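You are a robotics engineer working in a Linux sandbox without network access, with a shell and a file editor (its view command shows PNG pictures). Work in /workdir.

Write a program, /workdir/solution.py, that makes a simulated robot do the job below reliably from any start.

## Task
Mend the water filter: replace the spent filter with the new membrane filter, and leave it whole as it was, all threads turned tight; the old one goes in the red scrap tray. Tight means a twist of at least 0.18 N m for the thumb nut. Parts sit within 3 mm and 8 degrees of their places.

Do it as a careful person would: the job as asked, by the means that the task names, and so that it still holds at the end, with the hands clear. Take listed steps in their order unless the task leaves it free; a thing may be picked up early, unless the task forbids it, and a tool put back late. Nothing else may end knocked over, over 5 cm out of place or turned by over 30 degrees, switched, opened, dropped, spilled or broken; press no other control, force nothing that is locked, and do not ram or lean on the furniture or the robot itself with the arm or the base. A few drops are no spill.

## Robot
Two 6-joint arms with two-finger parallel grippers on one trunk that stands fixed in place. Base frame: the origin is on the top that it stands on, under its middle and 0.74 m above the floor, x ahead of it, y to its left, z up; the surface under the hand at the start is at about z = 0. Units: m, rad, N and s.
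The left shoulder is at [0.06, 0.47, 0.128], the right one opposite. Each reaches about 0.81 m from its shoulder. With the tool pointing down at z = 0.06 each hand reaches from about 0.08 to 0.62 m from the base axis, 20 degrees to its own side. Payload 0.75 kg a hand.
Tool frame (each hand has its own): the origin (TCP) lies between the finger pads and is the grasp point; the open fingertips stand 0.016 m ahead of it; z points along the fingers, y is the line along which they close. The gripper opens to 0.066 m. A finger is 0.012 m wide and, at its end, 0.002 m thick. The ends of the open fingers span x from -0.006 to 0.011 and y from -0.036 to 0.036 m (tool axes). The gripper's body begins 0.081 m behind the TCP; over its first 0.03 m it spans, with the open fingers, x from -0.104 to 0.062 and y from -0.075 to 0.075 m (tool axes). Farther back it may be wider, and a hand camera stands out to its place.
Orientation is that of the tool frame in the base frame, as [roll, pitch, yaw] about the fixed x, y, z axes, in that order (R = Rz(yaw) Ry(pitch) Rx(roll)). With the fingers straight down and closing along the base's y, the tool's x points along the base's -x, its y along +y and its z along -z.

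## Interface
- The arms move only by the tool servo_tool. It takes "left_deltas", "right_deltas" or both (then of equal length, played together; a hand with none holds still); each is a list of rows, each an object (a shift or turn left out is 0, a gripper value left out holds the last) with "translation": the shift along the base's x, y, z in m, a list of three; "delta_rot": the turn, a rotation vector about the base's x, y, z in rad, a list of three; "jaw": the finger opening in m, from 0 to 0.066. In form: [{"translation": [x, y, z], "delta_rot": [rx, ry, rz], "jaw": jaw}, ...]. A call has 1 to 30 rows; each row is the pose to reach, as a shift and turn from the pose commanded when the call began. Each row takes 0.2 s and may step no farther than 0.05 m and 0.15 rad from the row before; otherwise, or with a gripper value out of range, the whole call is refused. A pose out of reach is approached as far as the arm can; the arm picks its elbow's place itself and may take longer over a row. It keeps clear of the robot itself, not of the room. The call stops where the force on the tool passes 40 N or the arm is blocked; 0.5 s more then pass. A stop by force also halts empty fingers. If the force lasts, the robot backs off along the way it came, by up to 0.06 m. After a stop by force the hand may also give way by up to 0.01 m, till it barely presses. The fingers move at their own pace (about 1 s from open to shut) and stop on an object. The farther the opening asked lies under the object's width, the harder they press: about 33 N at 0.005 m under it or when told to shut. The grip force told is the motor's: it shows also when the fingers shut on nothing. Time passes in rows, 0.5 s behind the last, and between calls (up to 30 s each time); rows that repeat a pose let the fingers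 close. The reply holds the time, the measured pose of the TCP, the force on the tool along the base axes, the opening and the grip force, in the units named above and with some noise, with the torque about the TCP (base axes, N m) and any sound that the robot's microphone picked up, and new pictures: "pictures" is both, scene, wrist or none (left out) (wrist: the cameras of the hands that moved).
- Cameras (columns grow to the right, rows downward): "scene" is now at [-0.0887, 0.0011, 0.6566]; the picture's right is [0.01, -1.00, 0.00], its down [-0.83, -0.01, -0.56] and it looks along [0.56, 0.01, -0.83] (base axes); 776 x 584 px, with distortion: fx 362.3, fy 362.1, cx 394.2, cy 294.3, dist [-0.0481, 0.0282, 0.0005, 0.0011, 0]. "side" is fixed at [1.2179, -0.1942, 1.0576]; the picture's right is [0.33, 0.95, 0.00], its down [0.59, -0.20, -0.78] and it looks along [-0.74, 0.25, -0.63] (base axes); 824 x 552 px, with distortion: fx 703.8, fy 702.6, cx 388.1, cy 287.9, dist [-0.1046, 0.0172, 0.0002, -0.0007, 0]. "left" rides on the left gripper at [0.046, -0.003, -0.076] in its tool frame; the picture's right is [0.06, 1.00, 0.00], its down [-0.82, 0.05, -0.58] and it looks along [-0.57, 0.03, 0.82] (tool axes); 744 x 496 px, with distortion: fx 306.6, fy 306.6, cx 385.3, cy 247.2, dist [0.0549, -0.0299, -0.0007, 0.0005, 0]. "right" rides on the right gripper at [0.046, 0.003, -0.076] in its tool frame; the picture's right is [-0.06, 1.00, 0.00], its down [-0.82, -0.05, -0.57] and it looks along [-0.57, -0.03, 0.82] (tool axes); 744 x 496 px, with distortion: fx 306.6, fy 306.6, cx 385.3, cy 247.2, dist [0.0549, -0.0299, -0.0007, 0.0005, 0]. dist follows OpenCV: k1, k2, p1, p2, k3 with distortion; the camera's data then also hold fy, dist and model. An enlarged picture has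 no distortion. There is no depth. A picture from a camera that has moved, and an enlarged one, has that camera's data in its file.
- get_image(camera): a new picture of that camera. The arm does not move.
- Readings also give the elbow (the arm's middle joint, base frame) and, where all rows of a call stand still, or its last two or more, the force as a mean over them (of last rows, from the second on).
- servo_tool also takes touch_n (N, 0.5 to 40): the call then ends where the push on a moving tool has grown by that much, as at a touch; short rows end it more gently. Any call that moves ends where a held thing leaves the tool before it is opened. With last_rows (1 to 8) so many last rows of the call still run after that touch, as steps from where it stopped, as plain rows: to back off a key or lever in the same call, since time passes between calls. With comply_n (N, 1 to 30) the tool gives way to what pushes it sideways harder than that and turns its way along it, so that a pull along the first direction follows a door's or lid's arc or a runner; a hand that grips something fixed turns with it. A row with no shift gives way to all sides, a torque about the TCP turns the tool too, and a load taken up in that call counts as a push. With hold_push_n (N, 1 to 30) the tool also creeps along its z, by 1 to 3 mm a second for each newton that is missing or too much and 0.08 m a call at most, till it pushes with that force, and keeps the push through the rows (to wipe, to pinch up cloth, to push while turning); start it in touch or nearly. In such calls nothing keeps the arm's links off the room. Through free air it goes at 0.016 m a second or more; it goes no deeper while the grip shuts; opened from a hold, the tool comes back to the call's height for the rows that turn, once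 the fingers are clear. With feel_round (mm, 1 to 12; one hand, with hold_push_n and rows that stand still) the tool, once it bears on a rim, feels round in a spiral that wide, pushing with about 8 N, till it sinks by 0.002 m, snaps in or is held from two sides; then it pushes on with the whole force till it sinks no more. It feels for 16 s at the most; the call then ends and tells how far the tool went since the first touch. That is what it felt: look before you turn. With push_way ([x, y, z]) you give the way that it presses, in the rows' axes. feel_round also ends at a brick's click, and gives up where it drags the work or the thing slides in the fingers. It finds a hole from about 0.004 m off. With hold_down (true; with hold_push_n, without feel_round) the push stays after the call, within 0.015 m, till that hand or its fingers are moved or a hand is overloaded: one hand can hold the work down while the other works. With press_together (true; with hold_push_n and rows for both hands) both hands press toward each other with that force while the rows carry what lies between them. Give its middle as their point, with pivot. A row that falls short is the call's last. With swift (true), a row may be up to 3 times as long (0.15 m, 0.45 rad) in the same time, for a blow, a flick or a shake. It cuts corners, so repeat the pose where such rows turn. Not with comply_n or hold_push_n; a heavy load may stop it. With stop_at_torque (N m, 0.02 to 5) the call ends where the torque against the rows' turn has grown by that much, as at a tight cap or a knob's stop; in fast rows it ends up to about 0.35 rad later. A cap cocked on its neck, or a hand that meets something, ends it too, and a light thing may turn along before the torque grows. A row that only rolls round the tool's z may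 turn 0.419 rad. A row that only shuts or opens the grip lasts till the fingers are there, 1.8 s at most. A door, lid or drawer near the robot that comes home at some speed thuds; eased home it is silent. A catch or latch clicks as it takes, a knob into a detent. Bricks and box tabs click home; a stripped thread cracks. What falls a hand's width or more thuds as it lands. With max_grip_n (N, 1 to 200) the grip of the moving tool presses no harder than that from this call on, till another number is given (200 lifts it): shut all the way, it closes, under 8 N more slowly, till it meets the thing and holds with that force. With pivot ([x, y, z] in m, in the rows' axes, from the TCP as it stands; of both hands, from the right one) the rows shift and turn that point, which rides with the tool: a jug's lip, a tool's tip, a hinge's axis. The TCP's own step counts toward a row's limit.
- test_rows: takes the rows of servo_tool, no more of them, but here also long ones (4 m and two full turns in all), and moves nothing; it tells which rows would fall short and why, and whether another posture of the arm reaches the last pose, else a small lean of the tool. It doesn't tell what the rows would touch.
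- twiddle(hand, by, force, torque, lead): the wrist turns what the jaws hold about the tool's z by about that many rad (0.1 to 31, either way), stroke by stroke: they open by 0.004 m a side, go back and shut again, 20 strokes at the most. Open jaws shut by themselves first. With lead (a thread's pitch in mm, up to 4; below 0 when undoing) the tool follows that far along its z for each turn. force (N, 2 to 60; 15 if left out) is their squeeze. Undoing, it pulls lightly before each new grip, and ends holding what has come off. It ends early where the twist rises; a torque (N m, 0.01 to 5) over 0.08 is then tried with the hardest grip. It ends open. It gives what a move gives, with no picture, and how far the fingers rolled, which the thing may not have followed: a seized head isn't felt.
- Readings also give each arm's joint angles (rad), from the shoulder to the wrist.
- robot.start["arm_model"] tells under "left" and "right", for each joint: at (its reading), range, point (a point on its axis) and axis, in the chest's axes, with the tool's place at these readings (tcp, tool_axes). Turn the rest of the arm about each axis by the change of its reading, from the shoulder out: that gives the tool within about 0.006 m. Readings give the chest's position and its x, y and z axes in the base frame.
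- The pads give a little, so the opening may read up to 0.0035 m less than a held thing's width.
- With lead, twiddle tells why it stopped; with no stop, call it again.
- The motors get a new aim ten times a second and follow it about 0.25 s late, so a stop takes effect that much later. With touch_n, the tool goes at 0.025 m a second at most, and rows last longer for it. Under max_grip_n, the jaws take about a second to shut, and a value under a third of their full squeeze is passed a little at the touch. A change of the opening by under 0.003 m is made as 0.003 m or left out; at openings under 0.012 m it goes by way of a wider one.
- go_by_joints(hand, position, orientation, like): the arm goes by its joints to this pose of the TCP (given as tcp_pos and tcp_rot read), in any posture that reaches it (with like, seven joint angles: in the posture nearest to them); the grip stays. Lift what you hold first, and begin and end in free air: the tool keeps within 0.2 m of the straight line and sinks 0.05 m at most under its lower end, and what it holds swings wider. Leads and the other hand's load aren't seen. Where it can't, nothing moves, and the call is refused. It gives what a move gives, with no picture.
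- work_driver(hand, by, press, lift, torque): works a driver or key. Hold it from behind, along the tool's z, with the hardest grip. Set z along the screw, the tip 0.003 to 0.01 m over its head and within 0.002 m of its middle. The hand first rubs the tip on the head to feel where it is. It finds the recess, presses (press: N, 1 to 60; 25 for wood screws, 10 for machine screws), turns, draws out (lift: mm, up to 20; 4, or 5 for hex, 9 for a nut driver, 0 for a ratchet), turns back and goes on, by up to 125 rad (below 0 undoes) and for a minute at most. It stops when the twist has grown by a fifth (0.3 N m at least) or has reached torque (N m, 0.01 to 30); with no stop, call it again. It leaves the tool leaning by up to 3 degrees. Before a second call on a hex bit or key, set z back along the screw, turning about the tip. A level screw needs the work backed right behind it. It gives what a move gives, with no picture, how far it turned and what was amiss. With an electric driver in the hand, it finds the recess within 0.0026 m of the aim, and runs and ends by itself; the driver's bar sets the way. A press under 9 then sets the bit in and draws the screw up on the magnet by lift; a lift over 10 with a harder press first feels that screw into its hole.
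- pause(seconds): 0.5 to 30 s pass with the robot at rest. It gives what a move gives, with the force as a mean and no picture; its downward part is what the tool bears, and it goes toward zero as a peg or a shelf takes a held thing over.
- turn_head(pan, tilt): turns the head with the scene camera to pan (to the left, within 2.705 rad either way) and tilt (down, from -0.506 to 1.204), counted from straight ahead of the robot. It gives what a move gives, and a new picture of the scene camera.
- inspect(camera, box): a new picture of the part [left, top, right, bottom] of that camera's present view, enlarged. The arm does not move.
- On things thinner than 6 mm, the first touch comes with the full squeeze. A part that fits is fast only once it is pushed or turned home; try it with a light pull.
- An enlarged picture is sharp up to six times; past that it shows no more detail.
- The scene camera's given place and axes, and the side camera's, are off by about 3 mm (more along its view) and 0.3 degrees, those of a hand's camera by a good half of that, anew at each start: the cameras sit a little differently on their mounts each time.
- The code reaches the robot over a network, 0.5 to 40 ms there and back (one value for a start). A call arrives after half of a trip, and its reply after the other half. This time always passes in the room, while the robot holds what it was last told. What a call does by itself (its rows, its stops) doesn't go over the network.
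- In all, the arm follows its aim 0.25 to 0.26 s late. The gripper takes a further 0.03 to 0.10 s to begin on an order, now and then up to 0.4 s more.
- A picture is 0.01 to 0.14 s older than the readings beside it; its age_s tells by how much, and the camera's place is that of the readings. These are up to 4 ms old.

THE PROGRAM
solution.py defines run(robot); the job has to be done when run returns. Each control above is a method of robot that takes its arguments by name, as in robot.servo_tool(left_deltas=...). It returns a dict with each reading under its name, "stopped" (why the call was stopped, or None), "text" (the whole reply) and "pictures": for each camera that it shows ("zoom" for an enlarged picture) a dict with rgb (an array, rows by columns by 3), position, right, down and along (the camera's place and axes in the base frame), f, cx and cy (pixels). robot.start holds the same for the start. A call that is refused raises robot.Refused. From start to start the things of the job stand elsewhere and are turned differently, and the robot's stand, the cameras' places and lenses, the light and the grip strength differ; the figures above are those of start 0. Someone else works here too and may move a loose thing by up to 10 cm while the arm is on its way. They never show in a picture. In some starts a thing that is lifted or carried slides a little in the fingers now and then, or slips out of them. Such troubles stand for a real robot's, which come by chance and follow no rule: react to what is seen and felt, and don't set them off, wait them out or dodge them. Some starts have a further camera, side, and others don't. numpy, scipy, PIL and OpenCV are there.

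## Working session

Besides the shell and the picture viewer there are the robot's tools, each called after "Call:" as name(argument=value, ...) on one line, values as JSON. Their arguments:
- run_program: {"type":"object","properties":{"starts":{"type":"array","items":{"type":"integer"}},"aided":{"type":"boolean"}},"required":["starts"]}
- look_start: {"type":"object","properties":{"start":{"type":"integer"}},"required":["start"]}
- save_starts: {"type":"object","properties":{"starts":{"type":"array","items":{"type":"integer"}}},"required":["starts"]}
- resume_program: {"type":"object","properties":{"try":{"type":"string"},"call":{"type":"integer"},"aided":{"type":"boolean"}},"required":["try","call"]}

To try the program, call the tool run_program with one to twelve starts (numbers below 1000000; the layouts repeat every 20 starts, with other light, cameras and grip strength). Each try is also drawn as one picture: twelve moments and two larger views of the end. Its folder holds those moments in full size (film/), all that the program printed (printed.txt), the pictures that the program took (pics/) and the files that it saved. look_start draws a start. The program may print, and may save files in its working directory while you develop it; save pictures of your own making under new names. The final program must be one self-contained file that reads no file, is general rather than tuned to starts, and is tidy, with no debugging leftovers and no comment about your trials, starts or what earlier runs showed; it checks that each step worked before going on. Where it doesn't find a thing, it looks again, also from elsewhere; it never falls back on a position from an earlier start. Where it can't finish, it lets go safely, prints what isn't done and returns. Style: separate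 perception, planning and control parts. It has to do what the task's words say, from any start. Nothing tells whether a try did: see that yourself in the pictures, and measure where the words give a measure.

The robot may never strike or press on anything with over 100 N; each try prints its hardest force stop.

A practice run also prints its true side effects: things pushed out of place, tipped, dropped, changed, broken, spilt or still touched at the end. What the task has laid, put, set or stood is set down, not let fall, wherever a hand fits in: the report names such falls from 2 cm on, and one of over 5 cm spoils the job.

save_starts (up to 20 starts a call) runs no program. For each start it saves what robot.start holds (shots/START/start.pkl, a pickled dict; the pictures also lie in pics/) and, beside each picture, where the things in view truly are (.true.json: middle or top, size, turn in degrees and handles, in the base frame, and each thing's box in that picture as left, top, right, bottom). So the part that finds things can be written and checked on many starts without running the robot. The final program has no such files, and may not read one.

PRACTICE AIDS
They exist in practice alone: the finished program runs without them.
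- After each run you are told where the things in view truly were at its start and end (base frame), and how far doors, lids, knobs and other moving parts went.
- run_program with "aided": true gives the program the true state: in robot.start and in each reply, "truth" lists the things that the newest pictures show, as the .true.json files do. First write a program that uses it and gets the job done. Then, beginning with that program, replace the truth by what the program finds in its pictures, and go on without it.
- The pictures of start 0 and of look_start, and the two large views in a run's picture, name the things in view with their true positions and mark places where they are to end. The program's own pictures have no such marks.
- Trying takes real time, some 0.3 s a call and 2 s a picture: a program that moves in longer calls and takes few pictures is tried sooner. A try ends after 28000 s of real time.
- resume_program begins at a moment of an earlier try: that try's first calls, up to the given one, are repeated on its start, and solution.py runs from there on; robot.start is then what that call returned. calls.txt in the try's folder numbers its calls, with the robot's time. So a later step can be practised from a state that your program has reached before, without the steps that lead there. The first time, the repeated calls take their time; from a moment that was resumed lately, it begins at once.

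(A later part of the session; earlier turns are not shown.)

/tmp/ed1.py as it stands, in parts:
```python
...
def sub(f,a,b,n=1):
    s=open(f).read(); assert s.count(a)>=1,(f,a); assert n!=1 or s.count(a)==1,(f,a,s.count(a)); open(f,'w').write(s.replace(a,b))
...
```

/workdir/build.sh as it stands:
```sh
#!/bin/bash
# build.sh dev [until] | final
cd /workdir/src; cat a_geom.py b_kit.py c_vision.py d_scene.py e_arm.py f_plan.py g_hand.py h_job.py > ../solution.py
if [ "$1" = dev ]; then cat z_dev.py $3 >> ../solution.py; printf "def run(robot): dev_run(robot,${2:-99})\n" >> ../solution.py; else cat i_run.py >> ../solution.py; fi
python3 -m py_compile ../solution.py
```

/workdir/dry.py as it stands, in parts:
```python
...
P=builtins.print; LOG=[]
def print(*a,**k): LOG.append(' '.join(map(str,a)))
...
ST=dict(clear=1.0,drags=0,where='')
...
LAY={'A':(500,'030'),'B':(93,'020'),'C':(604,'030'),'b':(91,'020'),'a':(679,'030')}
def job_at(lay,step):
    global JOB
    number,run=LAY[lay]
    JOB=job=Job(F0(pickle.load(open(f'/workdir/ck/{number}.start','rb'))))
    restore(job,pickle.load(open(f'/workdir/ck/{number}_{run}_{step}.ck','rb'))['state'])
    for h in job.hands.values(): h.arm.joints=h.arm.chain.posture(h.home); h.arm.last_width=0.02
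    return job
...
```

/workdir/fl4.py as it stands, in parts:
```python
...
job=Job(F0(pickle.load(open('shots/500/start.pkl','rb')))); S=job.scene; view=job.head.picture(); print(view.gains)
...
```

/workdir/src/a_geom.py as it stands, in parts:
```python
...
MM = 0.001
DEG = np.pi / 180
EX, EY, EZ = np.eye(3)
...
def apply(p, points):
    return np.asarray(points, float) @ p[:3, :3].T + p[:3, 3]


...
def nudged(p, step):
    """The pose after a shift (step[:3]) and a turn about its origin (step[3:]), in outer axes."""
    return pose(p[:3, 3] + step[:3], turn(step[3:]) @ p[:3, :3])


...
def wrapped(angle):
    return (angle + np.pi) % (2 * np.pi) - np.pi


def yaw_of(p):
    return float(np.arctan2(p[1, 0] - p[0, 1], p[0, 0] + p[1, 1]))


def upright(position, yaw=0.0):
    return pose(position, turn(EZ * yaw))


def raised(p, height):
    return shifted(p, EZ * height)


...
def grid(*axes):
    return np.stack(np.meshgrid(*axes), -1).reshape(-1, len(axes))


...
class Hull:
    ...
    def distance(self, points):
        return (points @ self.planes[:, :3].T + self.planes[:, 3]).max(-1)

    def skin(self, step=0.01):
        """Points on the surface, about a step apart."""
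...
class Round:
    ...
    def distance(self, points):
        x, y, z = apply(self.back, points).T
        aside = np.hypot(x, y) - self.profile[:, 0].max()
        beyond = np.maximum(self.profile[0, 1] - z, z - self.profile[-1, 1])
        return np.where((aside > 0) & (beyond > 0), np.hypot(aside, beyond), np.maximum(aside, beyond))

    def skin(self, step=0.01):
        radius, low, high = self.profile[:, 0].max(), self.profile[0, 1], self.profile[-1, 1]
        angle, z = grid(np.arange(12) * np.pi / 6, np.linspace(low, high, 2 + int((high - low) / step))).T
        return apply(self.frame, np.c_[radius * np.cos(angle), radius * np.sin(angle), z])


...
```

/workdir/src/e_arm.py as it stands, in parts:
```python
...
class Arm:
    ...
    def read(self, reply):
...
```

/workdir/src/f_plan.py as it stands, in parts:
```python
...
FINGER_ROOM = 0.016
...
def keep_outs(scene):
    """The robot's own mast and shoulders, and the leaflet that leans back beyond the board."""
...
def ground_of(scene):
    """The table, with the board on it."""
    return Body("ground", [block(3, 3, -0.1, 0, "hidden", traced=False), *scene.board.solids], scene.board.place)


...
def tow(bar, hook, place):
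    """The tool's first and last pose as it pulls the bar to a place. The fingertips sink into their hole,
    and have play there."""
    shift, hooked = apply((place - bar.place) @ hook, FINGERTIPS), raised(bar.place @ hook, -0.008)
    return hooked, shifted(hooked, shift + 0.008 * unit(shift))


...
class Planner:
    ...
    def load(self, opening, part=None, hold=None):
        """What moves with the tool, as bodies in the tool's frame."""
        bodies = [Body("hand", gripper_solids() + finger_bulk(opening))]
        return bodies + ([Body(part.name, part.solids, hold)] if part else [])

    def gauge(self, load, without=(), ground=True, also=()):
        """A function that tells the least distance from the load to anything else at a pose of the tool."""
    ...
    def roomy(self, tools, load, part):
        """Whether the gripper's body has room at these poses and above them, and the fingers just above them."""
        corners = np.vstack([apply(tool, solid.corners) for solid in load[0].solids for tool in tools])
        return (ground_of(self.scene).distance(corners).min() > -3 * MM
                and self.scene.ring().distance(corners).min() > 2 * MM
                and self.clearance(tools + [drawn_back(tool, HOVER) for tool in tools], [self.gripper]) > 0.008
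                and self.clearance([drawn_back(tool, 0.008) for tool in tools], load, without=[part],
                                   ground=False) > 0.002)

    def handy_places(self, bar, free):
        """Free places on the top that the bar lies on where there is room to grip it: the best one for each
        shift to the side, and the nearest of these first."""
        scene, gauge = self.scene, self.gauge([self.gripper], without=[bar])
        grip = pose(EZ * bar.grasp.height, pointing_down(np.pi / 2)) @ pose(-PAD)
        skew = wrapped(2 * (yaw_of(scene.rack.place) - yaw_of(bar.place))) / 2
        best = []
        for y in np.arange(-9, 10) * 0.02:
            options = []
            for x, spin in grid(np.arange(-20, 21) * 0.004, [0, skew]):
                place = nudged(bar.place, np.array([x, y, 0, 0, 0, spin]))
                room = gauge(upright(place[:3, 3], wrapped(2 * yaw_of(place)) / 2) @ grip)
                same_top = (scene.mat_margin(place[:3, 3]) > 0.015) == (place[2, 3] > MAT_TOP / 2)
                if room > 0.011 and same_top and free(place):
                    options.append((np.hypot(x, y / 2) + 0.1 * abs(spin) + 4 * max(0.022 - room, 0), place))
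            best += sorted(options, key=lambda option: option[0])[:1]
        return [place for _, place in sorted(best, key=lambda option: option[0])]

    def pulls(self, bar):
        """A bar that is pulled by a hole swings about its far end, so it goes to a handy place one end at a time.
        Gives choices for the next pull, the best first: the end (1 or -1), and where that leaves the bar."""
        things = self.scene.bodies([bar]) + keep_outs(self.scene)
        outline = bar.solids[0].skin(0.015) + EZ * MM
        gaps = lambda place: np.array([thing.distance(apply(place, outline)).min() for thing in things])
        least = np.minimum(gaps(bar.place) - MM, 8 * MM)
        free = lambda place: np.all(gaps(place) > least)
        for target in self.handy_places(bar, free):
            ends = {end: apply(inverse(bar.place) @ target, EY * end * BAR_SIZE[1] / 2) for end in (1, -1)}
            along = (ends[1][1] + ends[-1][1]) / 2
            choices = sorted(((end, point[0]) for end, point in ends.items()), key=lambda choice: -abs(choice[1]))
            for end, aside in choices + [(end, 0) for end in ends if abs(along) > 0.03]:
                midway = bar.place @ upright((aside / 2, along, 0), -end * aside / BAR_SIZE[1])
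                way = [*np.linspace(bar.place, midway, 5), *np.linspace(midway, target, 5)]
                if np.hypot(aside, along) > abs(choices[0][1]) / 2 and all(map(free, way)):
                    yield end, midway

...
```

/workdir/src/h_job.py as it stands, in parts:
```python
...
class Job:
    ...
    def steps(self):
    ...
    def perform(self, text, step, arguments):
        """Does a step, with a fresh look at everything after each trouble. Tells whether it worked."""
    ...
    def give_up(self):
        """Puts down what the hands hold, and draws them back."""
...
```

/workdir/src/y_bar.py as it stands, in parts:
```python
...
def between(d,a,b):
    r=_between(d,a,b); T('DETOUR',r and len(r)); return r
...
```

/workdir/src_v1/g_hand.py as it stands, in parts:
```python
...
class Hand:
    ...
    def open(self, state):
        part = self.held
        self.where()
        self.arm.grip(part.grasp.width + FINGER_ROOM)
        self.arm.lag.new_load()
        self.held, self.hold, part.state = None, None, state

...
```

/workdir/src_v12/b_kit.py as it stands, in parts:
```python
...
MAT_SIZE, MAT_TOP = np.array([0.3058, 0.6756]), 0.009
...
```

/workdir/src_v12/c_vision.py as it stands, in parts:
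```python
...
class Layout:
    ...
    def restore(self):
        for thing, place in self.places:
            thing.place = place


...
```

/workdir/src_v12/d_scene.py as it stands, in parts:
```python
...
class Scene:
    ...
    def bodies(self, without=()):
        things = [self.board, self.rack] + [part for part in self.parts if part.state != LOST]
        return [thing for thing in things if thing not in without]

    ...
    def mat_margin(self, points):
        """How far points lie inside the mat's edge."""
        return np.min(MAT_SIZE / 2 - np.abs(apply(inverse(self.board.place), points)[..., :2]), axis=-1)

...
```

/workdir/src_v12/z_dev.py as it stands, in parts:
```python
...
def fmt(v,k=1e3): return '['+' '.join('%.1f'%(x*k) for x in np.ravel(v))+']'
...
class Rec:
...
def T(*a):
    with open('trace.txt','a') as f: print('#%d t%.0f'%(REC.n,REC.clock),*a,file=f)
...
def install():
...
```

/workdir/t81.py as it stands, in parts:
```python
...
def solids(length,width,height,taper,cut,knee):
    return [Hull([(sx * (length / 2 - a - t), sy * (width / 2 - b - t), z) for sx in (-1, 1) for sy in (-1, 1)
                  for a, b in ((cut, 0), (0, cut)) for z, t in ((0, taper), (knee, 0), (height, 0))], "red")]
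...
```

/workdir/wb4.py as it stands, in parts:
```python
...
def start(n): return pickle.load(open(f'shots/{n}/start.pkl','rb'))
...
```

```bash
cd /workdir && export OMP_NUM_THREADS=1; cat > t93.py <<'E'
exec(open('/workdir/dry.py').read().split("if __name__")[0])
np.set_printoptions(precision=3,suppress=True,linewidth=200)
LAY['x']=(153,'032'); job=job_at('x',9); S=job.scene; bar=S.bar; pl=job.hands['right'].planner
P('now',bar.place[:3,3],yaw_of(bar.place)/DEG,bar.state,S.rack.place[:2,3],S.board.place[:2,3],[(p.name,p.place[:3,3],round(yaw_of(p.place)/DEG)) for p in S.links.values()])
things=S.bodies([bar])+keep_outs(S); o=bar.solids[0].skin(0.015)+EZ*MM
P([(t.name,round(t.distance(apply(bar.place,o)).min()*1e3)) for t in things if t.distance(apply(bar.place,o)).min()<0.04])
P([(fmt(p[:2,3]),round(yaw_of(p)/DEG)) for p in pl.handy_places(bar,lambda p:True)])
L=list(pl.pulls(bar)); P([(e,fmt((m-bar.place)[:2,3]),round(yaw_of(m)/DEG)) for e,m in L])
E
python3 t93.py; sed -n '/^#318 t558 DRAG right/,/^#329/p' runs/032_start153/trace.txt | cut -c1-170;  sed -n '/^#341 t630 DRAG left/,/^#354/p' runs/032_start153/trace.txt | cut -c1-170
```

```text
now [ 0.121 -0.007  0.009] 1.7267561877854194 loose [ 0.27  -0.008] [ 0.259 -0.008] [('left pipe link', array([0.116, 0.184, 0.009]), 0), ('right pipe link', array([ 0.141, -0.281,  0.009]), 0)]
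[('board', 1), ('left pipe link', -3), ('robot', 20)]
[('[149.1 -7.2]', 2), ('[149.1 12.8]', 2), ('[149.1 -27.2]', 2), ('[149.1 32.8]', 2), ('[149.1 52.8]', 2), ('[149.1 -47.2]', 0), ('[149.1 -67.2]', 0), ('[145.1 92.8]', 2), ('[149.1 72.8]', 0), ('[125.1 112.8]', 2), ('[149.1 -87.2]', 0), ('[149.1 -127.2]', 0), ('[125.1 132.8]', 2), ('[141.1 -147.2]', 2), ('[149.1 -107.2]', 0), ('[125.1 -167.2]', 2), ('[125.1 152.8]', 2), ('[125.1 -187.2]', 2), ('[125.1 172.8]', 2)]
[]
#318 t558 DRAG right hole 94 lean 0 from [144.9 -37.0 9.0] plan [-14.7 29.0 0.0][0.0 0.0 5.2]
#320 t571 r go [-125.5 67.3 78.1] miss [-0.0 0.8 1.2][0.1 -0.1 -0.0] q [ 1.43  0.72  0.97 -0.02  1.42 -0.97] lean 0
#321 t571 r look False 0.35/166 corr [0.0 0.0 0.0][0.0 0.0 0.0] | clamp bar err[-27.5 7.9 -0.5] z9.0 tilt 0.0/0 yaw -1.0/-1 0.08/20;
#322 t571 r look False 0.36/174 corr [0.0 0.0 0.0][0.0 0.0 0.0] | clamp bar err[-27.1 9.6 -0.5] z9.0 tilt 0.0/0 yaw -0.9/-1 0.10/28;
#322 t571 PRINT While trying to TEST shove the bar: the clamp bar is not seen in its place.
#323 t576 r move [-125.7 68.0 125.9] miss [0.3 -0.6 -2.8][-0.4 0.1 -0.1]
#323 t576 DETOUR 50
#325 t589 r go [-28.9 -362.7 300.4] miss [-0.2 0.7 -0.4][-0.0 0.0 -0.1] q [ 0.54 -0.49  1.79 -0.02  1.81  0.48] lean 0
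#328 t589    find True loose clamp bar:-
#328 t589 DRAG got [30.6 -5.5 0.0][0.0 0.0 0.1]
#328 t589    recovered
#328 t589 DRAG right hole -94 lean 15 from [175.5 -42.5 9.0] plan [-28.1 34.3 0.0][0.0 0.0 -9.7]
#330 t610 r go [-100.7 -135.6 76.1] miss [0.5 1.2 1.7][0.5 -0.1 0.0] q [ 1.36 -0.03  2.16 -0.22  0.78 -2.49] lean 15
#331 t610 r look True 0.97/478 corr [-0.2 -0.2 0.1][-0.0 -0.0 -0.1] | clamp bar err[0.6 -0.6 -0.5] z9.0 tilt 0.0/0 yaw -0.9/-1 0.97/259;
#332 t612 r move [-100.1 -134.0 38.7] miss [-0.3 -0.5 -1.6][-0.2 -0.2 0.2]
#333 t612 r look True 0.93/405 corr [-0.3 0.1 0.0][0.0 -0.1 -0.0] | clamp bar err[0.7 -0.5 -0.5] z9.0 tilt 0.0/0 yaw -1.0/-1 0.89/263;
#333 t612 r settle [-0.1 -0.5 -1.6][-0.2 -0.1 0.1] -> [-0.1 -0.5 -1.6][-0.2 -0.1 0.1]
#334 t613 r move [-100.2 -133.7 33.6] miss [-0.3 -0.6 -0.8][-0.1 -0.1 0.3]
#334 t613 r settle [-0.3 -0.6 -0.8][-0.1 -0.1 0.3] -> [-0.3 -0.6 -0.8][-0.1 -0.1 0.3]
#335 t615 r move [-99.7 -132.9 27.5] miss [-0.9 -1.3 -2.7][-0.8 0.1 -0.1]
#336 t618 r move [-141.6 -93.7 29.7] miss [-9.3 0.5 -4.9][-0.4 0.9 0.6]
#337 t619 r move [-141.8 -93.6 74.6] miss [0.0 0.1 0.1][-0.2 0.0 -0.1]
#339 t630 r go [-28.8 -361.9 299.4] miss [-0.7 0.3 0.6][0.1 0.1 -0.1] q [ 0.54 -0.49  1.79 -0.02  1.8   0.48] lean 0
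#341 t630    find True loose clamp bar:-
#341 t630 DRAG got [-29.0 35.9 0.0][0.0 0.0 -7.3]
#341 t630 DRAG left hole 94 lean 5 from [146.5 -6.7 9.0] plan [-26.9 -2.7 0.0][0.0 0.0 9.0]
#342 t643 l go [-108.5 101.0 77.9] miss [-0.6 -0.7 1.0][-0.3 -0.2 0.1] q [1.29 0.16 1.89 0.05 1.01 2.7 ] lean 5
#343 t643 l look True 0.74/297 corr [-0.1 0.1 0.6][-0.0 0.0 -0.0] | clamp bar err[-0.7 -1.0 -0.5] z9.0 tilt 0.0/0 yaw -8.0/-8 0.96/179;
#344 t647 l move [-108.4 99.0 38.4] miss [-0.4 0.8 -0.6][0.2 -0.1 0.2]
#345 t647 l look True 0.91/267 corr [-0.3 0.1 0.6][0.0 -0.0 -0.1] | clamp bar err[-0.8 -0.6 -0.5] z9.0 tilt 0.0/0 yaw -8.3/-8 0.98/161;
#345 t647 l settle [0.1 1.2 -1.2][0.2 -0.1 0.1] -> [0.1 1.2 -1.2][0.2 -0.1 0.1]
#346 t648 l move [-107.8 100.1 34.3] miss [-0.7 0.1 -0.3][0.1 0.3 0.0]
#346 t648 l settle [-0.8 0.1 -0.4][0.1 0.3 0.0] -> [-0.8 0.1 -0.4][0.1 0.3 0.0]
#347 t650 l move [-108.0 99.9 26.9] miss [-0.5 0.3 -1.0][0.3 0.2 -0.1]
#348 t652 l move [-156.6 96.5 30.5] miss [-2.2 1.8 -4.5][0.9 0.6 -0.1]
#349 t654 l move [-157.3 97.2 74.5] miss [0.1 -0.6 0.9][0.0 0.2 -0.2]
#350 t660 l go [-30.8 378.6 300.1] miss [1.3 -0.2 -0.1][-0.1 0.1 -0.0] q [ 0.5  -0.48  1.79 -0.    1.82  0.5 ] lean 0
#352 t660    find True loose clamp bar:-
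#352 t660 DRAG got [-25.4 -0.5 0.0][0.0 0.0 9.7]
#353 t665 ===== 9 put the clamp bar back
#353 t665 PRINT While trying to put the clamp bar back: the clamp bar can be neither gripped nor dragged.
#354 t665    recovered
#354 t665 PRINT While trying to put the clamp bar back: the clamp bar can be neither gripped nor dragged.
#355 t665    recovered
#355 t665 PRINT While trying to put the clamp bar back: the clamp bar can be neither gripped nor dragged.
#356 t665    recovered
#356 t665 PRINT While trying to put the clamp bar back: the clamp bar can be neither gripped nor dragged.
#357 t665    recovered
#357 t665 PRINT While trying to put the clamp bar back: the clamp bar can be neither gripped nor dragged.
#358 t665    recovered
#358 t665 PRINT While trying to put the clamp bar back: the clamp bar can be neither gripped nor dragged.
#358 t665 PRINT FAILED 9 put the clamp bar back
#358 t665 PRINT calls 358 clock 664.9 real 3278
#341 t630 DRAG left hole 94 lean 5 from [146.5 -6.7 9.0] plan [-26.9 -2.7 0.0][0.0 0.0 9.0]
#342 t643 l go [-108.5 101.0 77.9] miss [-0.6 -0.7 1.0][-0.3 -0.2 0.1] q [1.29 0.16 1.89 0.05 1.01 2.7 ] lean 5
#343 t643 l look True 0.74/297 corr [-0.1 0.1 0.6][-0.0 0.0 -0.0] | clamp bar err[-0.7 -1.0 -0.5] z9.0 tilt 0.0/0 yaw -8.0/-8 0.96/179;
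#344 t647 l move [-108.4 99.0 38.4] miss [-0.4 0.8 -0.6][0.2 -0.1 0.2]
#345 t647 l look True 0.91/267 corr [-0.3 0.1 0.6][0.0 -0.0 -0.1] | clamp bar err[-0.8 -0.6 -0.5] z9.0 tilt 0.0/0 yaw -8.3/-8 0.98/161;
#345 t647 l settle [0.1 1.2 -1.2][0.2 -0.1 0.1] -> [0.1 1.2 -1.2][0.2 -0.1 0.1]
#346 t648 l move [-107.8 100.1 34.3] miss [-0.7 0.1 -0.3][0.1 0.3 0.0]
#346 t648 l settle [-0.8 0.1 -0.4][0.1 0.3 0.0] -> [-0.8 0.1 -0.4][0.1 0.3 0.0]
#347 t650 l move [-108.0 99.9 26.9] miss [-0.5 0.3 -1.0][0.3 0.2 -0.1]
#348 t652 l move [-156.6 96.5 30.5] miss [-2.2 1.8 -4.5][0.9 0.6 -0.1]
#349 t654 l move [-157.3 97.2 74.5] miss [0.1 -0.6 0.9][0.0 0.2 -0.2]
#350 t660 l go [-30.8 378.6 300.1] miss [1.3 -0.2 -0.1][-0.1 0.1 -0.0] q [ 0.5  -0.48  1.79 -0.    1.82  0.5 ] lean 0
#352 t660    find True loose clamp bar:-
#352 t660 DRAG got [-25.4 -0.5 0.0][0.0 0.0 9.7]
#353 t665 ===== 9 put the clamp bar back
#353 t665 PRINT While trying to put the clamp bar back: the clamp bar can be neither gripped nor dragged.
#354 t665    recovered
```

```bash
cd /workdir && ls runs/032_start153/pics | grep png | tail -14 | tr '\n' ' '; python3 - <<'E'
from PIL import Image
import glob
fs=sorted(f for f in glob.glob('/workdir/runs/032_start153/pics/*zoom*.png'))[-4:]
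print(fs)
o=Image.new('RGB',(1200,800))
for k,f in enumerate(fs):
    im=Image.open(f); im.thumbnail((600,400)); o.paste(im,((k%2)*600,(k//2)*400))
o.save('/workdir/v/z153.png')
E
```

```text
372_zoom.png 375_right.png 377_right.png 385_scene.png 386_zoom.png 388_left.png 390_left.png 396_scene.png 397_zoom.png 399_scene.png 400_scene.png 401_scene.png 402_scene.png 403_scene.png ['/workdir/runs/032_start153/pics/361_zoom.png', '/workdir/runs/032_start153/pics/372_zoom.png', '/workdir/runs/032_start153/pics/386_zoom.png', '/workdir/runs/032_start153/pics/397_zoom.png']
```

```bash
cd /workdir && export OMP_NUM_THREADS=1; cat >> t93.py <<'E'
gaps=lambda place:np.array([t.distance(apply(place,o)).min() for t in things]); least=np.minimum(gaps(bar.place)-MM,8*MM)
bad=lambda place:[(things[k].name,round(gaps(place)[k]*1e3,1)) for k in np.flatnonzero(gaps(place)<=least)]
for t in pl.handy_places(bar,lambda p:True)[:8]:
    P(fmt(t[:2,3]),bad(t),[bad(p) for p in np.linspace(bar.place,t,5)])
E
python3 t93.py | tail -8
```

```text
[149.1 -7.2] [] [[], [('left pipe link', np.float64(-5.4))], [('left pipe link', np.float64(-3.9))], [('left pipe link', np.float64(-5.0))], []]
[149.1 12.8] [] [[], [('left pipe link', np.float64(-5.4))], [('left pipe link', np.float64(-5.0))], [('left pipe link', np.float64(-4.6))], []]
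[149.1 -27.2] [] [[], [('left pipe link', np.float64(-5.4))], [('left pipe link', np.float64(-5.4))], [('left pipe link', np.float64(-4.3))], []]
[149.1 32.8] [('scrap tray', np.float64(5.8))] [[], [('left pipe link', np.float64(-5.4))], [('left pipe link', np.float64(-4.9))], [('left pipe link', np.float64(-4.2))], [('scrap tray', np.float64(5.8))]]
[149.1 52.8] [('scrap tray', np.float64(-3.8))] [[], [('left pipe link', np.float64(-5.4))], [('left pipe link', np.float64(-4.2))], [('scrap tray', np.float64(7.2)), ('left pipe link', np.float64(-5.2))], [('scrap tray', np.float64(-3.8))]]
[149.1 -47.2] [] [[], [('left pipe link', np.float64(-5.4))], [], [], []]
[149.1 -67.2] [('right pipe link', np.float64(5.1))] [[], [('left pipe link', np.float64(-4.9))], [], [], [('right pipe link', np.float64(5.1))]]
[145.1 92.8] [('scrap tray', np.float64(-1.1)), ('left pipe link', np.float64(-4.2))] [[], [('left pipe link', np.float64(-5.4))], [('left pipe link', np.float64(-5.4))], [('scrap tray', np.float64(5.8)), ('left pipe link', np.float64(-5.4))], [('scrap tray', np.float64(-1.1)), ('left pipe link', np.float64(-4.2))]]
```

```bash
cd /workdir/src && python3 - <<'E'
exec(open('/tmp/ed1.py').read())
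sub('f_plan.py','raised(bar.place @ hook, -0.008)','raised(bar.place @ hook, -0.005)')
sub('f_plan.py','least = np.minimum(gaps(bar.place) - MM, 8 * MM)','least = np.minimum(gaps(bar.place) - 4 * MM, 8 * MM)')
sub('f_plan.py','''        """Whether the gripper's body has room at these poses and above them, and the fingers just above them."""
''','''        """Whether the gripper's body has room at these poses and above them, and the fingers just above them.
        The fingertips may brush the top that they come down on, but not the side of the board."""
''')
sub('f_plan.py','ground_of(self.scene).distance(corners).min() > -3 * MM','ground_of(self.scene).distance(corners + EZ * 5.5 * MM).min() > 2.5 * MM')
between('f_plan.py','        best = []\n','        return [place for _, place in sorted(best','''        load, best = self.load(bar.grasp.width + FINGER_ROOM + 0.008), []
        for y in np.arange(-9, 10) * 0.02:
            options = []
            for x, spin in grid(np.arange(-20, 21) * 0.004, [0, skew]):
                place = nudged(bar.place, np.array([x, y, 0, 0, 0, spin]))
                tool = upright(place[:3, 3], wrapped(2 * yaw_of(place)) / 2) @ grip
                same_top = (scene.mat_margin(place[:3, 3]) > 0.015) == (place[2, 3] > MAT_TOP / 2)
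                if same_top and gauge(tool) > 0.011 and free(place):
                    options.append((np.hypot(x, y / 2) + 0.1 * abs(spin) + 4 * max(0.022 - gauge(tool), 0), place, tool))
            options.sort(key=lambda option: option[0])
            best += itertools.islice((option for option in options if self.roomy([option[2]], load, bar)), 1)
''')
sub('f_plan.py','return [place for _, place in sorted(best','return [place for _, place, _ in sorted(best')
sub('f_plan.py','''                    options.append((np.hypot(x, y / 2) + 0.1 * abs(spin) + 4 * max(0.022 - gauge(tool), 0), place, tool))
''','''                    cost = np.hypot(x, y / 2) + 0.1 * abs(spin) + 4 * max(0.022 - gauge(tool), 0)
                    options.append((cost, place, tool))
''')
E
cat > y_res.py <<'E'
exec(open('/workdir/src/y_bar.py').read().split('def dev_run')[0])
def dev_run(robot,until=99):
    global REC,JOB
    REC=Rec(robot); install(); number=int(os.getcwd().split('start')[-1].split('_')[0])
    cks=[pickle.load(open(f,'rb')) for f in glob.glob(f'/workdir/ck/{number}_032_*.ck')]
    ck=min(cks,key=lambda c:abs(c['clock']-robot.start['clock'])); print('resume',ck['step'],ck['n'],ck['clock'],robot.start['clock'])
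    REC.start=pickle.load(open(f'/workdir/ck/{number}.start','rb')); JOB=J=Job(REC); restore(J,ck['state']); REC.n=ck['n']
    plan={179:[('TEST shove',shove,(J,-0.200,-0.03)),('TEST shove',shove,(J,-0.188,-0.15))],153:[]}[number]
    for text,step,args in plan+[J.steps()[9],J.steps()[14],J.steps()[16]]:
        T('=====',text)
        if not J.perform(text,step,args): print('FAILED',text); J.give_up(); break
E
cd ..; export OMP_NUM_THREADS=1; cat > t94.py <<'E'
exec(open('/workdir/dry.py').read().split("if __name__")[0])
for lay,step,xy in (((153,'032'),9,None),((179,'032'),8,(0.131,-0.153)),((179,'032'),8,(0.128,-0.17)),((179,'032'),8,(0.135,-0.05))):
    LAY['x']=lay; job=job_at('x',step); S=job.scene; LOG.clear(); ST.update(where='',clear=1)
    if xy: S.bar.place=upright((*xy,0),0)
    t0=time.time(); P(lay,xy,job.perform(*job.steps()[9]),ST,set(LOG),round(time.time()-t0),flush=True)
E
(VERB=1 python3 t94.py > /tmp/d0.txt 2>&1; VERB=0 timeout 240 python3 dry.py 9 14 0 B > /tmp/d1.txt 2>&1 ) & (VERB=0 timeout 330 python3 dry.py 9 30 0 A > /tmp/d2.txt 2>&1); wait; cut -c1-260 /tmp/d0.txt /tmp/d1.txt /tmp/d2.txt; grep -n "pause" runs/032_start179/calls.txt runs/032_start153/calls.txt | tail -20; grep -E "^(290|353) " runs/032_start1{79,53}/calls.txt
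```

```text
(153, '032') None True {'clear': np.float64(0.006897847004743274), 'drags': 1, 'where': ' detour(58,0s,lean 0<5>5) r(y94,[22.9 2.0],lean5) bumps left pipe link -2'} set() 8
(179, '032') (0.131, -0.153) True {'clear': np.float64(0.02762816936097188), 'drags': 2, 'where': ' r(y32,[-13.4 -17.3],lean0)'} set() 6
(179, '032') (0.128, -0.17) True {'clear': np.float64(0.028658409598612315), 'drags': 3, 'where': ' r(y32,[-8.7 1.7],lean0)'} set() 6
(179, '032') (0.135, -0.05) True {'clear': np.float64(0.00963145446684438), 'drags': 5, 'where': ' r(y32,[-11.0 -120.0],lean5) r(y32,[-6.4 -20.2],lean0)'} set() 13
    B 9 0 ok [-89.3 -50.5] -0 drags 3  detour(54,1s,lean 25<25>0) clear 9 0 []
    B 9 3 ok [-90.4 -113.1] -0 drags 3  detour(60,1s,lean 25<25>0) clear 9 0 []
    B 9 9 ok [-96.2 28.6] -0 drags 1  detour(58,1s,lean 10<10>0) clear 9 0 []
    A 9 1 ok [-207.8 5.8] -0 drags 1  detour(57,0s,lean 0<5>5) clear 12 0 []
    A 9 2 ok [-194.0 25.1] -0 drags 1  detour(56,1s,lean 0<5>5) clear 14 0 []
runs/032_start179/calls.txt:18:18 41.1 s pause
runs/032_start179/calls.txt:42:42 73.6 s pause
runs/032_start179/calls.txt:70:70 114.2 s pause
runs/032_start179/calls.txt:148:148 239.6 s pause
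runs/032_start179/calls.txt:228:228 370.9 s pause
runs/032_start179/calls.txt:258:258 410.5 s pause
runs/032_start179/calls.txt:290:290 450.3 s pause
runs/032_start179/calls.txt:320:320 499.0 s pause
runs/032_start153/calls.txt:18:18 40.2 s pause
runs/032_start153/calls.txt:43:43 74.1 s pause
runs/032_start153/calls.txt:69:69 113.6 s pause
runs/032_start153/calls.txt:149:149 240.0 s pause
runs/032_start153/calls.txt:225:225 363.3 s pause
runs/032_start153/calls.txt:249:249 399.1 s pause
runs/032_start153/calls.txt:265:265 450.1 s pause
runs/032_start153/calls.txt:302:302 527.7 s pause
runs/032_start153/calls.txt:353:353 664.9 s pause
runs/032_start179/calls.txt:290 450.3 s pause
runs/032_start179/calls.txt:353 560.8 s go_by_joints
runs/032_start153/calls.txt:290 513.0 s servo_tool
runs/032_start153/calls.txt:353 664.9 s pause
```

```bash
cd /workdir && cp -r src src_v13 && cd src && python3 - <<'E'
s=open('y_bar.py').read().split('def dev_run')[0]; r=open('y_res.py').read().split('\n',1)[1]; open('y_res2.py','w').write(s+r)
E
cd .. && ./build.sh dev 99 y_res2.py && echo built
```

```text
built
```

Call:
resume_program(try="032_start179", call=290, aided=true)

```text
start 179: the program ran to its end; ended at 940 s after 347 calls; force stops 0; side effects: none; picture: runs/033_start179/film.png
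truly, at the start (base frame, m): sediment filter middle [0.32, 0.09, 0.098], turned -90.0 degrees; carbon filter middle [0.32, 0.027, 0.098], turned -90.0 degrees; new membrane filter middle [0.359, -0.285, 0.084], turned 151.0 degrees; polishing filter middle [0.32, -0.099, 0.098], turned -90.0 degrees; clamp bar middle [0.32, -0.005, 0.153], turned -90.0 degrees; thumb nut middle [0.32, 0.145, 0.166], turned -90.0 degrees; pipe link middle [0.32, 0.058, 0.175], turned -90.0 degrees; thumb nut middle [0.32, -0.155, 0.166], turned -90.0 degrees; pipe link middle [0.32, -0.068, 0.175], turned -90.0 degrees; spent filter middle [0.32, -0.036, 0.098], turned -90.0 degrees; filter scrap top [0.31, 0.263, 0.013], turned -90.0 degrees; filter rack middle [0.32, -0.005, 0.093], turned -90.0 degrees; blue kit board middle [0.31, -0.005, 0.012], turned -90.0 degrees; red scrap tray middle [0.31, 0.263, 0.027], turned -90.0 degrees
truly, at the end (base frame, m): sediment filter middle [0.321, 0.091, 0.098], turned -90.0 degrees; carbon filter middle [0.32, 0.028, 0.098], turned -90.0 degrees; new membrane filter middle [0.359, -0.285, 0.084], turned 151.0 degrees; polishing filter middle [0.321, -0.099, 0.098], turned -90.0 degrees; clamp bar middle [0.198, 0.027, 0.014], turned -90.0 degrees; thumb nut middle [0.349, 0.406, 0.009], turned -43.0 degrees; pipe link middle [0.168, 0.188, 0.026], turned -92.0 degrees; thumb nut middle [0.348, -0.414, 0.009], turned -149.0 degrees; pipe link middle [0.191, -0.275, 0.026], turned -90.0 degrees; spent filter middle [0.32, -0.036, 0.098], turned -90.0 degrees; filter scrap top [0.31, 0.263, 0.013], turned -90.0 degrees; red scrap tray middle [0.31, 0.263, 0.027], turned -90.0 degrees; filter leaflet middle [0.585, 0.339, 0.133],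 turned -90.0 degrees
resume 7 290 450.3 450.3
While trying to put the clamp bar back: the right hand is not free to travel.
While trying to put the clamp bar back: the right hand is not free to travel.
While trying to put the clamp bar back: the right hand is not free to travel.
While trying to put the clamp bar back: the right hand is not free to travel.
While trying to put the clamp bar back: the clamp bar does not go home.
While trying to put the clamp bar back: the clamp bar does not go home.
FAILED put the clamp bar back
```

```bash
cd /workdir; cp v/final_v12.py solution.py; grep -E "DRAG|DETOUR|!!|PRINT|=====" runs/033_start179/trace.txt | cut -c1-140; grep -B14 -m1 "not free to travel" runs/033_start179/trace.txt | cut -c1-210; echo; grep -B32 -m1 "does not go home" runs/033_start179/trace.txt | cut -c1-210
```

```text
#0 t450 PRINT resume 7 290 450.3 450.3
#290 t450 ===== TEST shove
#290 t450 DRAG right hole 94 lean 10 from [119.2 -124.3 0.0] plan [1.0 91.6 0.0][0.0 0.0 -0.3]
#302 t473 DRAG got [1.0 96.3 0.0][0.0 0.0 1.2]
#302 t473 ===== TEST shove
#302 t473 DRAG right hole 94 lean 10 from [120.1 -28.0 0.0] plan [9.4 -124.7 0.0][0.0 0.0 -2.4]
#314 t504 DRAG got [2.5 -127.5 0.0][0.0 0.0 -2.7]
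#314 t504 DRAG right hole -32 lean 0 from [122.7 -155.5 0.0] plan [7.1 2.9 0.0][0.0 0.0 2.4]
#327 t525 DRAG got [11.0 4.7 0.0][0.0 0.0 1.8]
#327 t525 ===== put the clamp bar back
#327 t525 DRAG right hole 32 lean 0 from [133.7 -150.8 0.0] plan [-7.9 -20.0 0.0][0.0 0.0 2.8]
#342 t554 DRAG got [-12.0 -81.5 0.0][0.0 0.0 0.1]
#354 t576 PRINT While trying to put the clamp bar back: the right hand is not free to travel.
#357 t579 PRINT While trying to put the clamp bar back: the right hand is not free to travel.
#360 t582 PRINT While trying to put the clamp bar back: the right hand is not free to travel.
#363 t585 PRINT While trying to put the clamp bar back: the right hand is not free to travel.
#575 t843 PRINT While trying to put the clamp bar back: the clamp bar does not go home.
#620 t909 PRINT While trying to put the clamp bar back: the clamp bar does not go home.
#620 t909 PRINT FAILED put the clamp bar back
#339 t550 r move [-198.3 -142.1 64.3] miss [0.3 0.6 0.7][0.2 -0.1 -0.2]
#340 t554 r go [-83.3 -365.6 298.8] miss [2.3 -1.4 1.2][0.0 -0.1 0.3] q [ 0.51 -0.48  1.8   0.    1.81  0.5 ] lean 0
#342 t554    find True loose clamp bar:-
#342 t554 DRAG got [-12.0 -81.5 0.0][0.0 0.0 0.1]
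#343 t565 r go [-199.7 -228.2 63.4] miss [0.4 -0.2 -0.6][-0.1 0.0 0.1] q [ 1.28 -0.31  2.5   0.07  0.78 -0.36] lean 10
#344 t565 r look True 0.91/825 corr [0.6 -0.0 -0.1][0.0 0.2 0.1] | clamp bar err[-0.4 -63.9 -0.5] z0.0 tilt 0.0/0 yaw 0.2/0 0.89/346;
#345 t567 r move [-199.5 -228.9 29.3] miss [0.7 -0.2 0.1][-0.1 -0.1 0.0]
#346 t567 r look True 0.80/663 corr [-0.2 -0.1 -0.1][0.0 0.1 0.2] | clamp bar err[0.2 -64.2 -0.5] z0.0 tilt 0.0/0 yaw 0.5/0 0.87/372;
#346 t567 r settle [1.4 -0.4 0.2][-0.1 -0.2 0.0] -> [1.4 -0.4 0.2][-0.1 -0.2 0.0]
#347 t569 r move [-197.4 -228.3 17.9] miss [-0.9 -1.1 -0.1][-0.1 -0.2 0.1]
#350 t572 r settle [-0.9 -1.1 -0.1][-0.1 -0.2 0.1] -> [0.2 0.1 -0.2][0.4 -0.3 -0.2]
#352 t574 r grip (0,) moved [-1.0 0.0 0.0][-0.1 -0.2 0.2] w 0.0375
#353 t576 r move [-200.1 -230.9 68.4] miss [0.6 1.5 2.4][0.9 -0.1 -0.0]
#354 t576 r look True 0.93/420 corr [0.6 0.2 -0.4][0.1 0.0 0.0] | clamp bar err[-0.1 -63.4 0.1] z49.6 tilt 0.6/1 yaw 0.1/0 0.89/371; hold [-0.2 0.0 0.5][-0.4 -0.6 0.4]
#354 t576 PRINT While trying to put the clamp bar back: the right hand is not free to travel.

#540 t805    MISSED [-0.8 -0.6 23.7][-0.5 0.5 0.1]
#541 t806 r move [-1.4 2.0 206.2] miss [0.2 -0.6 -8.2][-0.9 0.6 -0.2]
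#542 t806 r look True 0.96/248 corr [0.2 -0.1 -0.1][-0.1 0.0 -0.1] | clamp bar err[1.6 -60.5 -2.9] z187.6 tilt 2.4/2 yaw 0.2/0 0.83/354; hold [-0.3 -0.2 0.3][1.1 -3.0 -0.3]
#543 t806 l look True 0.80/651 corr [0.3 0.1 -0.1][0.0 0.1 -0.0] | clamp bar err[1.5 -60.7 -2.4] z188.1 tilt 2.4/2 yaw 0.1/0 0.79/142;
#546 t811 r settle [-0.1 -0.9 -8.1][-1.8 0.8 -0.2] -> [0.5 0.1 0.1][0.2 -0.4 0.2]
#547 t811 r look True 0.97/262 corr [0.3 0.3 -0.1][-0.0 0.1 -0.0] | clamp bar err[1.3 -60.1 -0.1] z179.3 tilt 0.4/1 yaw -0.2/0 0.88/373; hold [-0.3 -0.2 0.3][1.0 -3.0 -0.3]
#548 t811 l look True 0.81/681 corr [0.3 0.0 -0.0][0.0 0.1 -0.0] | clamp bar err[1.3 -60.2 0.3] z179.7 tilt 0.4/1 yaw -0.3/0 0.79/165;
#552 t818 r settle [0.1 -0.2 0.3][0.3 -0.6 0.2] -> [0.1 0.1 -0.0][-0.1 -0.2 0.0]
#553 t819 r push -3.0 moved [0.3 0.3 -7.0][-0.7 0.4 0.1] [-0.9 1.7 191.2] F [-5.9, -11.0, -4.0] w 0.0375
#554 t820 r push -3.0 moved [0.3 0.8 -1.3][0.0 0.1 -0.1] [-0.7 2.5 189.9] F [3.9, 6.1, 11.8] w 0.0375
#555 t821 r push -3.0 moved [0.1 0.0 0.1][0.0 -0.0 0.0] [-0.6 2.5 190.0] F [-3.7, -7.8, 3.5] w 0.0375
#556 t822 r push -4.5 moved [-0.0 0.0 -0.1][-0.0 0.0 0.0] [-0.6 2.5 189.9] F [-8.8, -15.4, 0.5] w 0.0375
#556 t822    MISSED [-0.8 1.1 23.6][-0.2 0.5 -0.1]
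#557 t824 r move [2.6 -0.9 203.4] miss [-1.9 1.4 -5.3][-0.3 0.3 0.3]
#558 t824 r look True 0.98/258 corr [0.3 -0.0 -0.2][-0.1 0.0 -0.1] | clamp bar err[1.5 -60.7 -1.7] z184.7 tilt 1.4/1 yaw -0.1/0 0.85/366; hold [-0.4 -0.2 0.2][0.9 -3.6 -0.3]
#559 t824 l look True 0.79/655 corr [0.2 0.1 -0.1][0.0 0.0 -0.0] | clamp bar err[1.2 -61.0 -1.3] z185.2 tilt 1.4/1 yaw -0.0/0 0.74/140;
#560 t827 r settle [-1.9 1.4 -5.2][-0.9 0.2 0.2] -> [-0.1 0.5 -0.5][-0.4 -0.1 -0.2]
#561 t828 r push -3.0 moved [0.4 0.6 -7.7][-0.8 0.4 0.1] [1.5 0.7 190.8] F [-8.2, -12.2, -6.5] w 0.0375
#562 t829 r push -3.0 moved [0.3 0.2 -1.1][0.0 0.1 -0.1] [1.7 0.9 189.7] F [3.6, 7.3, 11.7] w 0.0375
#563 t829 r look True 0.96/266 corr [-0.2 0.0 0.1][-0.0 0.1 0.0] | clamp bar err[2.0 -60.3 -0.8] z171.6 tilt 0.6/0 yaw 0.3/0 0.90/387; hold [-0.4 -0.1 0.1][0.7 -3.9 -0.2]
#564 t830 r move [-0.2 -1.3 190.4] miss [1.5 2.3 -9.5][-0.7 0.2 -0.0]
#565 t832 r push -3.0 moved [-0.1 0.2 -0.3][-0.1 0.2 -0.1] [-0.3 -1.1 190.1] F [-9.9, -18.5, -4.8] w 0.0375
#566 t833 r push -5.0 moved [0.1 0.0 -0.1][-0.1 0.0 0.0] [-0.2 -1.1 190.0] F [-2.7, -6.0, 6.8] w 0.0375
#567 t834 r push -8.0 moved [0.2 0.3 -0.1][-0.3 0.1 0.1] [0.0 -0.8 189.9] F [-10.0, -17.4, 7.5] w 0.0375
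#568 t835 r push -3.0 moved [-0.2 0.2 -0.1][-0.0 0.0 0.0] [-0.2 -0.6 189.8] F [-3.6, -7.5, 3.7] w 0.0375
#569 t836 r push -5.0 moved [0.1 0.0 0.0][-0.0 -0.0 0.0] [-0.1 -0.6 189.9] F [-4.7, -7.9, 4.9] w 0.0375
#570 t837 r push -8.0 moved [0.1 0.1 -0.1][-0.2 0.1 0.0] [0.0 -0.5 189.8] F [-8.1, -15.4, 9.1] w 0.0375
#571 t837 r look True 0.99/270 corr [0.3 0.3 0.0][-0.0 -0.0 -0.1] | clamp bar err[1.9 -60.4 -1.0] z171.5 tilt 0.4/0 yaw 0.4/0 0.86/371; hold [-0.4 -0.1 0.1][0.6 -4.3 -0.2]
#572 t839 r move [0.2 1.4 207.0] miss [0.2 -1.6 0.4][-0.2 0.2 -0.2]
#573 t841 r move [1.0 0.3 226.4] miss [-0.7 -0.5 -1.5][-0.4 0.4 0.0]
#574 t843 r move [0.3 0.2 244.3] miss [0.1 -0.4 -1.7][-0.5 0.4 -0.2]
#575 t843 r look True 0.97/233 corr [-0.6 -0.8 -0.4][-0.0 0.0 -0.2] | clamp bar err[1.4 -59.9 -0.2] z226.2 tilt 0.4/1 yaw 0.3/0 0.84/364; hold [-0.3 -0.1 -0.5][0.8 -3.7 -0.3]
#575 t843 PRINT While trying to put the clamp bar back: the clamp bar does not go home.
```

View /workdir/runs/033_start179/film.png

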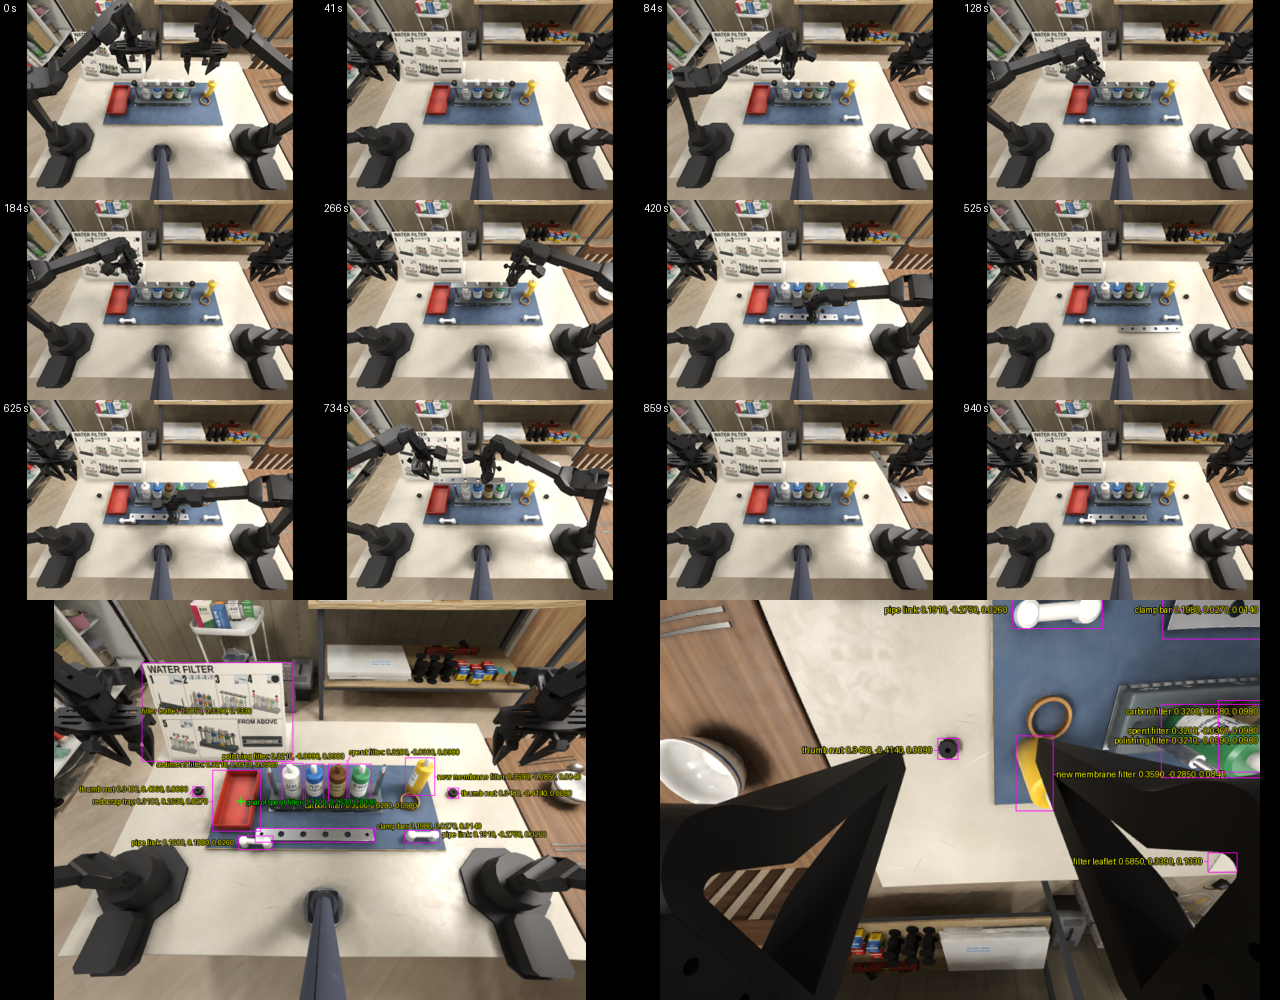

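```bash
cd /workdir && for n in 144 150 155; do cmp solution.py runs/031_start$n/solution.py && echo "same as run 031 start $n"; done; python3 -m py_compile solution.py && echo compiles; grep -cE "open\(|pickle|truth|dev_run" solution.py; tail -11 solution.py; for n in $(seq 144 155); do echo "$n: $(tail -1 runs/031_start$n/printed.txt | cut -c1-70)"; done
```

```text
same as run 031 start 144
same as run 031 start 150
same as run 031 start 155
compiles
0


def run(robot):
    job = Job(robot)
    steps = job.steps()
    for number, step in enumerate(steps):
        if not job.perform(*step):
            job.give_up()
            print("Not done: " + "; ".join(text for text, _, _ in steps[number:]) + ".")
            return
    print("The water filter is mended.")
144: The water filter is mended.
145: The water filter is mended.
146: The water filter is mended.
147: The water filter is mended.
148: The water filter is mended.
149: The water filter is mended.
150: The water filter is mended.
151: The water filter is mended.
152: The water filter is mended.
153: Not done: put the clamp bar back; put the right thumb nut on; screw th
154: The water filter is mended.
155: The water filter is mended.
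```

```bash
cd /workdir && cmp solution.py v/final_v12.py && echo same_as_final_v12 && python -m py_compile solution.py && echo compiles && wc -l solution.py && ls -dt */ | head -20 && grep -nE "open\(|pickle|np\.load|imwrite|imread|truth" solution.py | head
```

```text
same_as_final_v12
compiles
2461 solution.py
__pycache__/
runs/
src/
src_v13/
v/
ck/
src_v12/
src_v11/
shots/
src_v10/
src_v9/
src_v8/
src_v7/
src_v6/
src_v5/
src_v4/
src_v3/
src_v2/
src_v1/
src_old/
```

```bash
cd /workdir && ls runs | tail -30 && for d in $(ls -d runs/*031* 2>/dev/null); do echo "== $d"; ls $d | head -20; done
```

```text
030_start500
030_start505
030_start512
030_start604
030_start617
030_start624
030_start640
030_start644
030_start664
030_start665
030_start679
031_start144
031_start145
031_start146
031_start147
031_start148
031_start149
031_start150
031_start151
031_start152
031_start153
031_start154
031_start155
032_start153
032_start160
032_start164
032_start171
032_start173
032_start179
033_start179
== runs/031_start144
calls.txt
film
film.png
pics
printed.txt
solution.py
== runs/031_start145
calls.txt
film
film.png
pics
printed.txt
solution.py
== runs/031_start146
calls.txt
film
film.png
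pics
printed.txt
solution.py
== runs/031_start147
calls.txt
film
film.png
pics
printed.txt
solution.py
== runs/031_start148
calls.txt
film
film.png
pics
printed.txt
solution.py
== runs/031_start149
calls.txt
film
film.png
pics
printed.txt
solution.py
== runs/031_start150
calls.txt
film
film.png
pics
printed.txt
solution.py
== runs/031_start151
calls.txt
film
film.png
pics
printed.txt
solution.py
== runs/031_start152
calls.txt
film
film.png
pics
printed.txt
solution.py
== runs/031_start153
calls.txt
film
film.png
pics
printed.txt
solution.py
== runs/031_start154
calls.txt
film
film.png
pics
printed.txt
solution.py
== runs/031_start155
calls.txt
film
film.png
pics
printed.txt
solution.py
```

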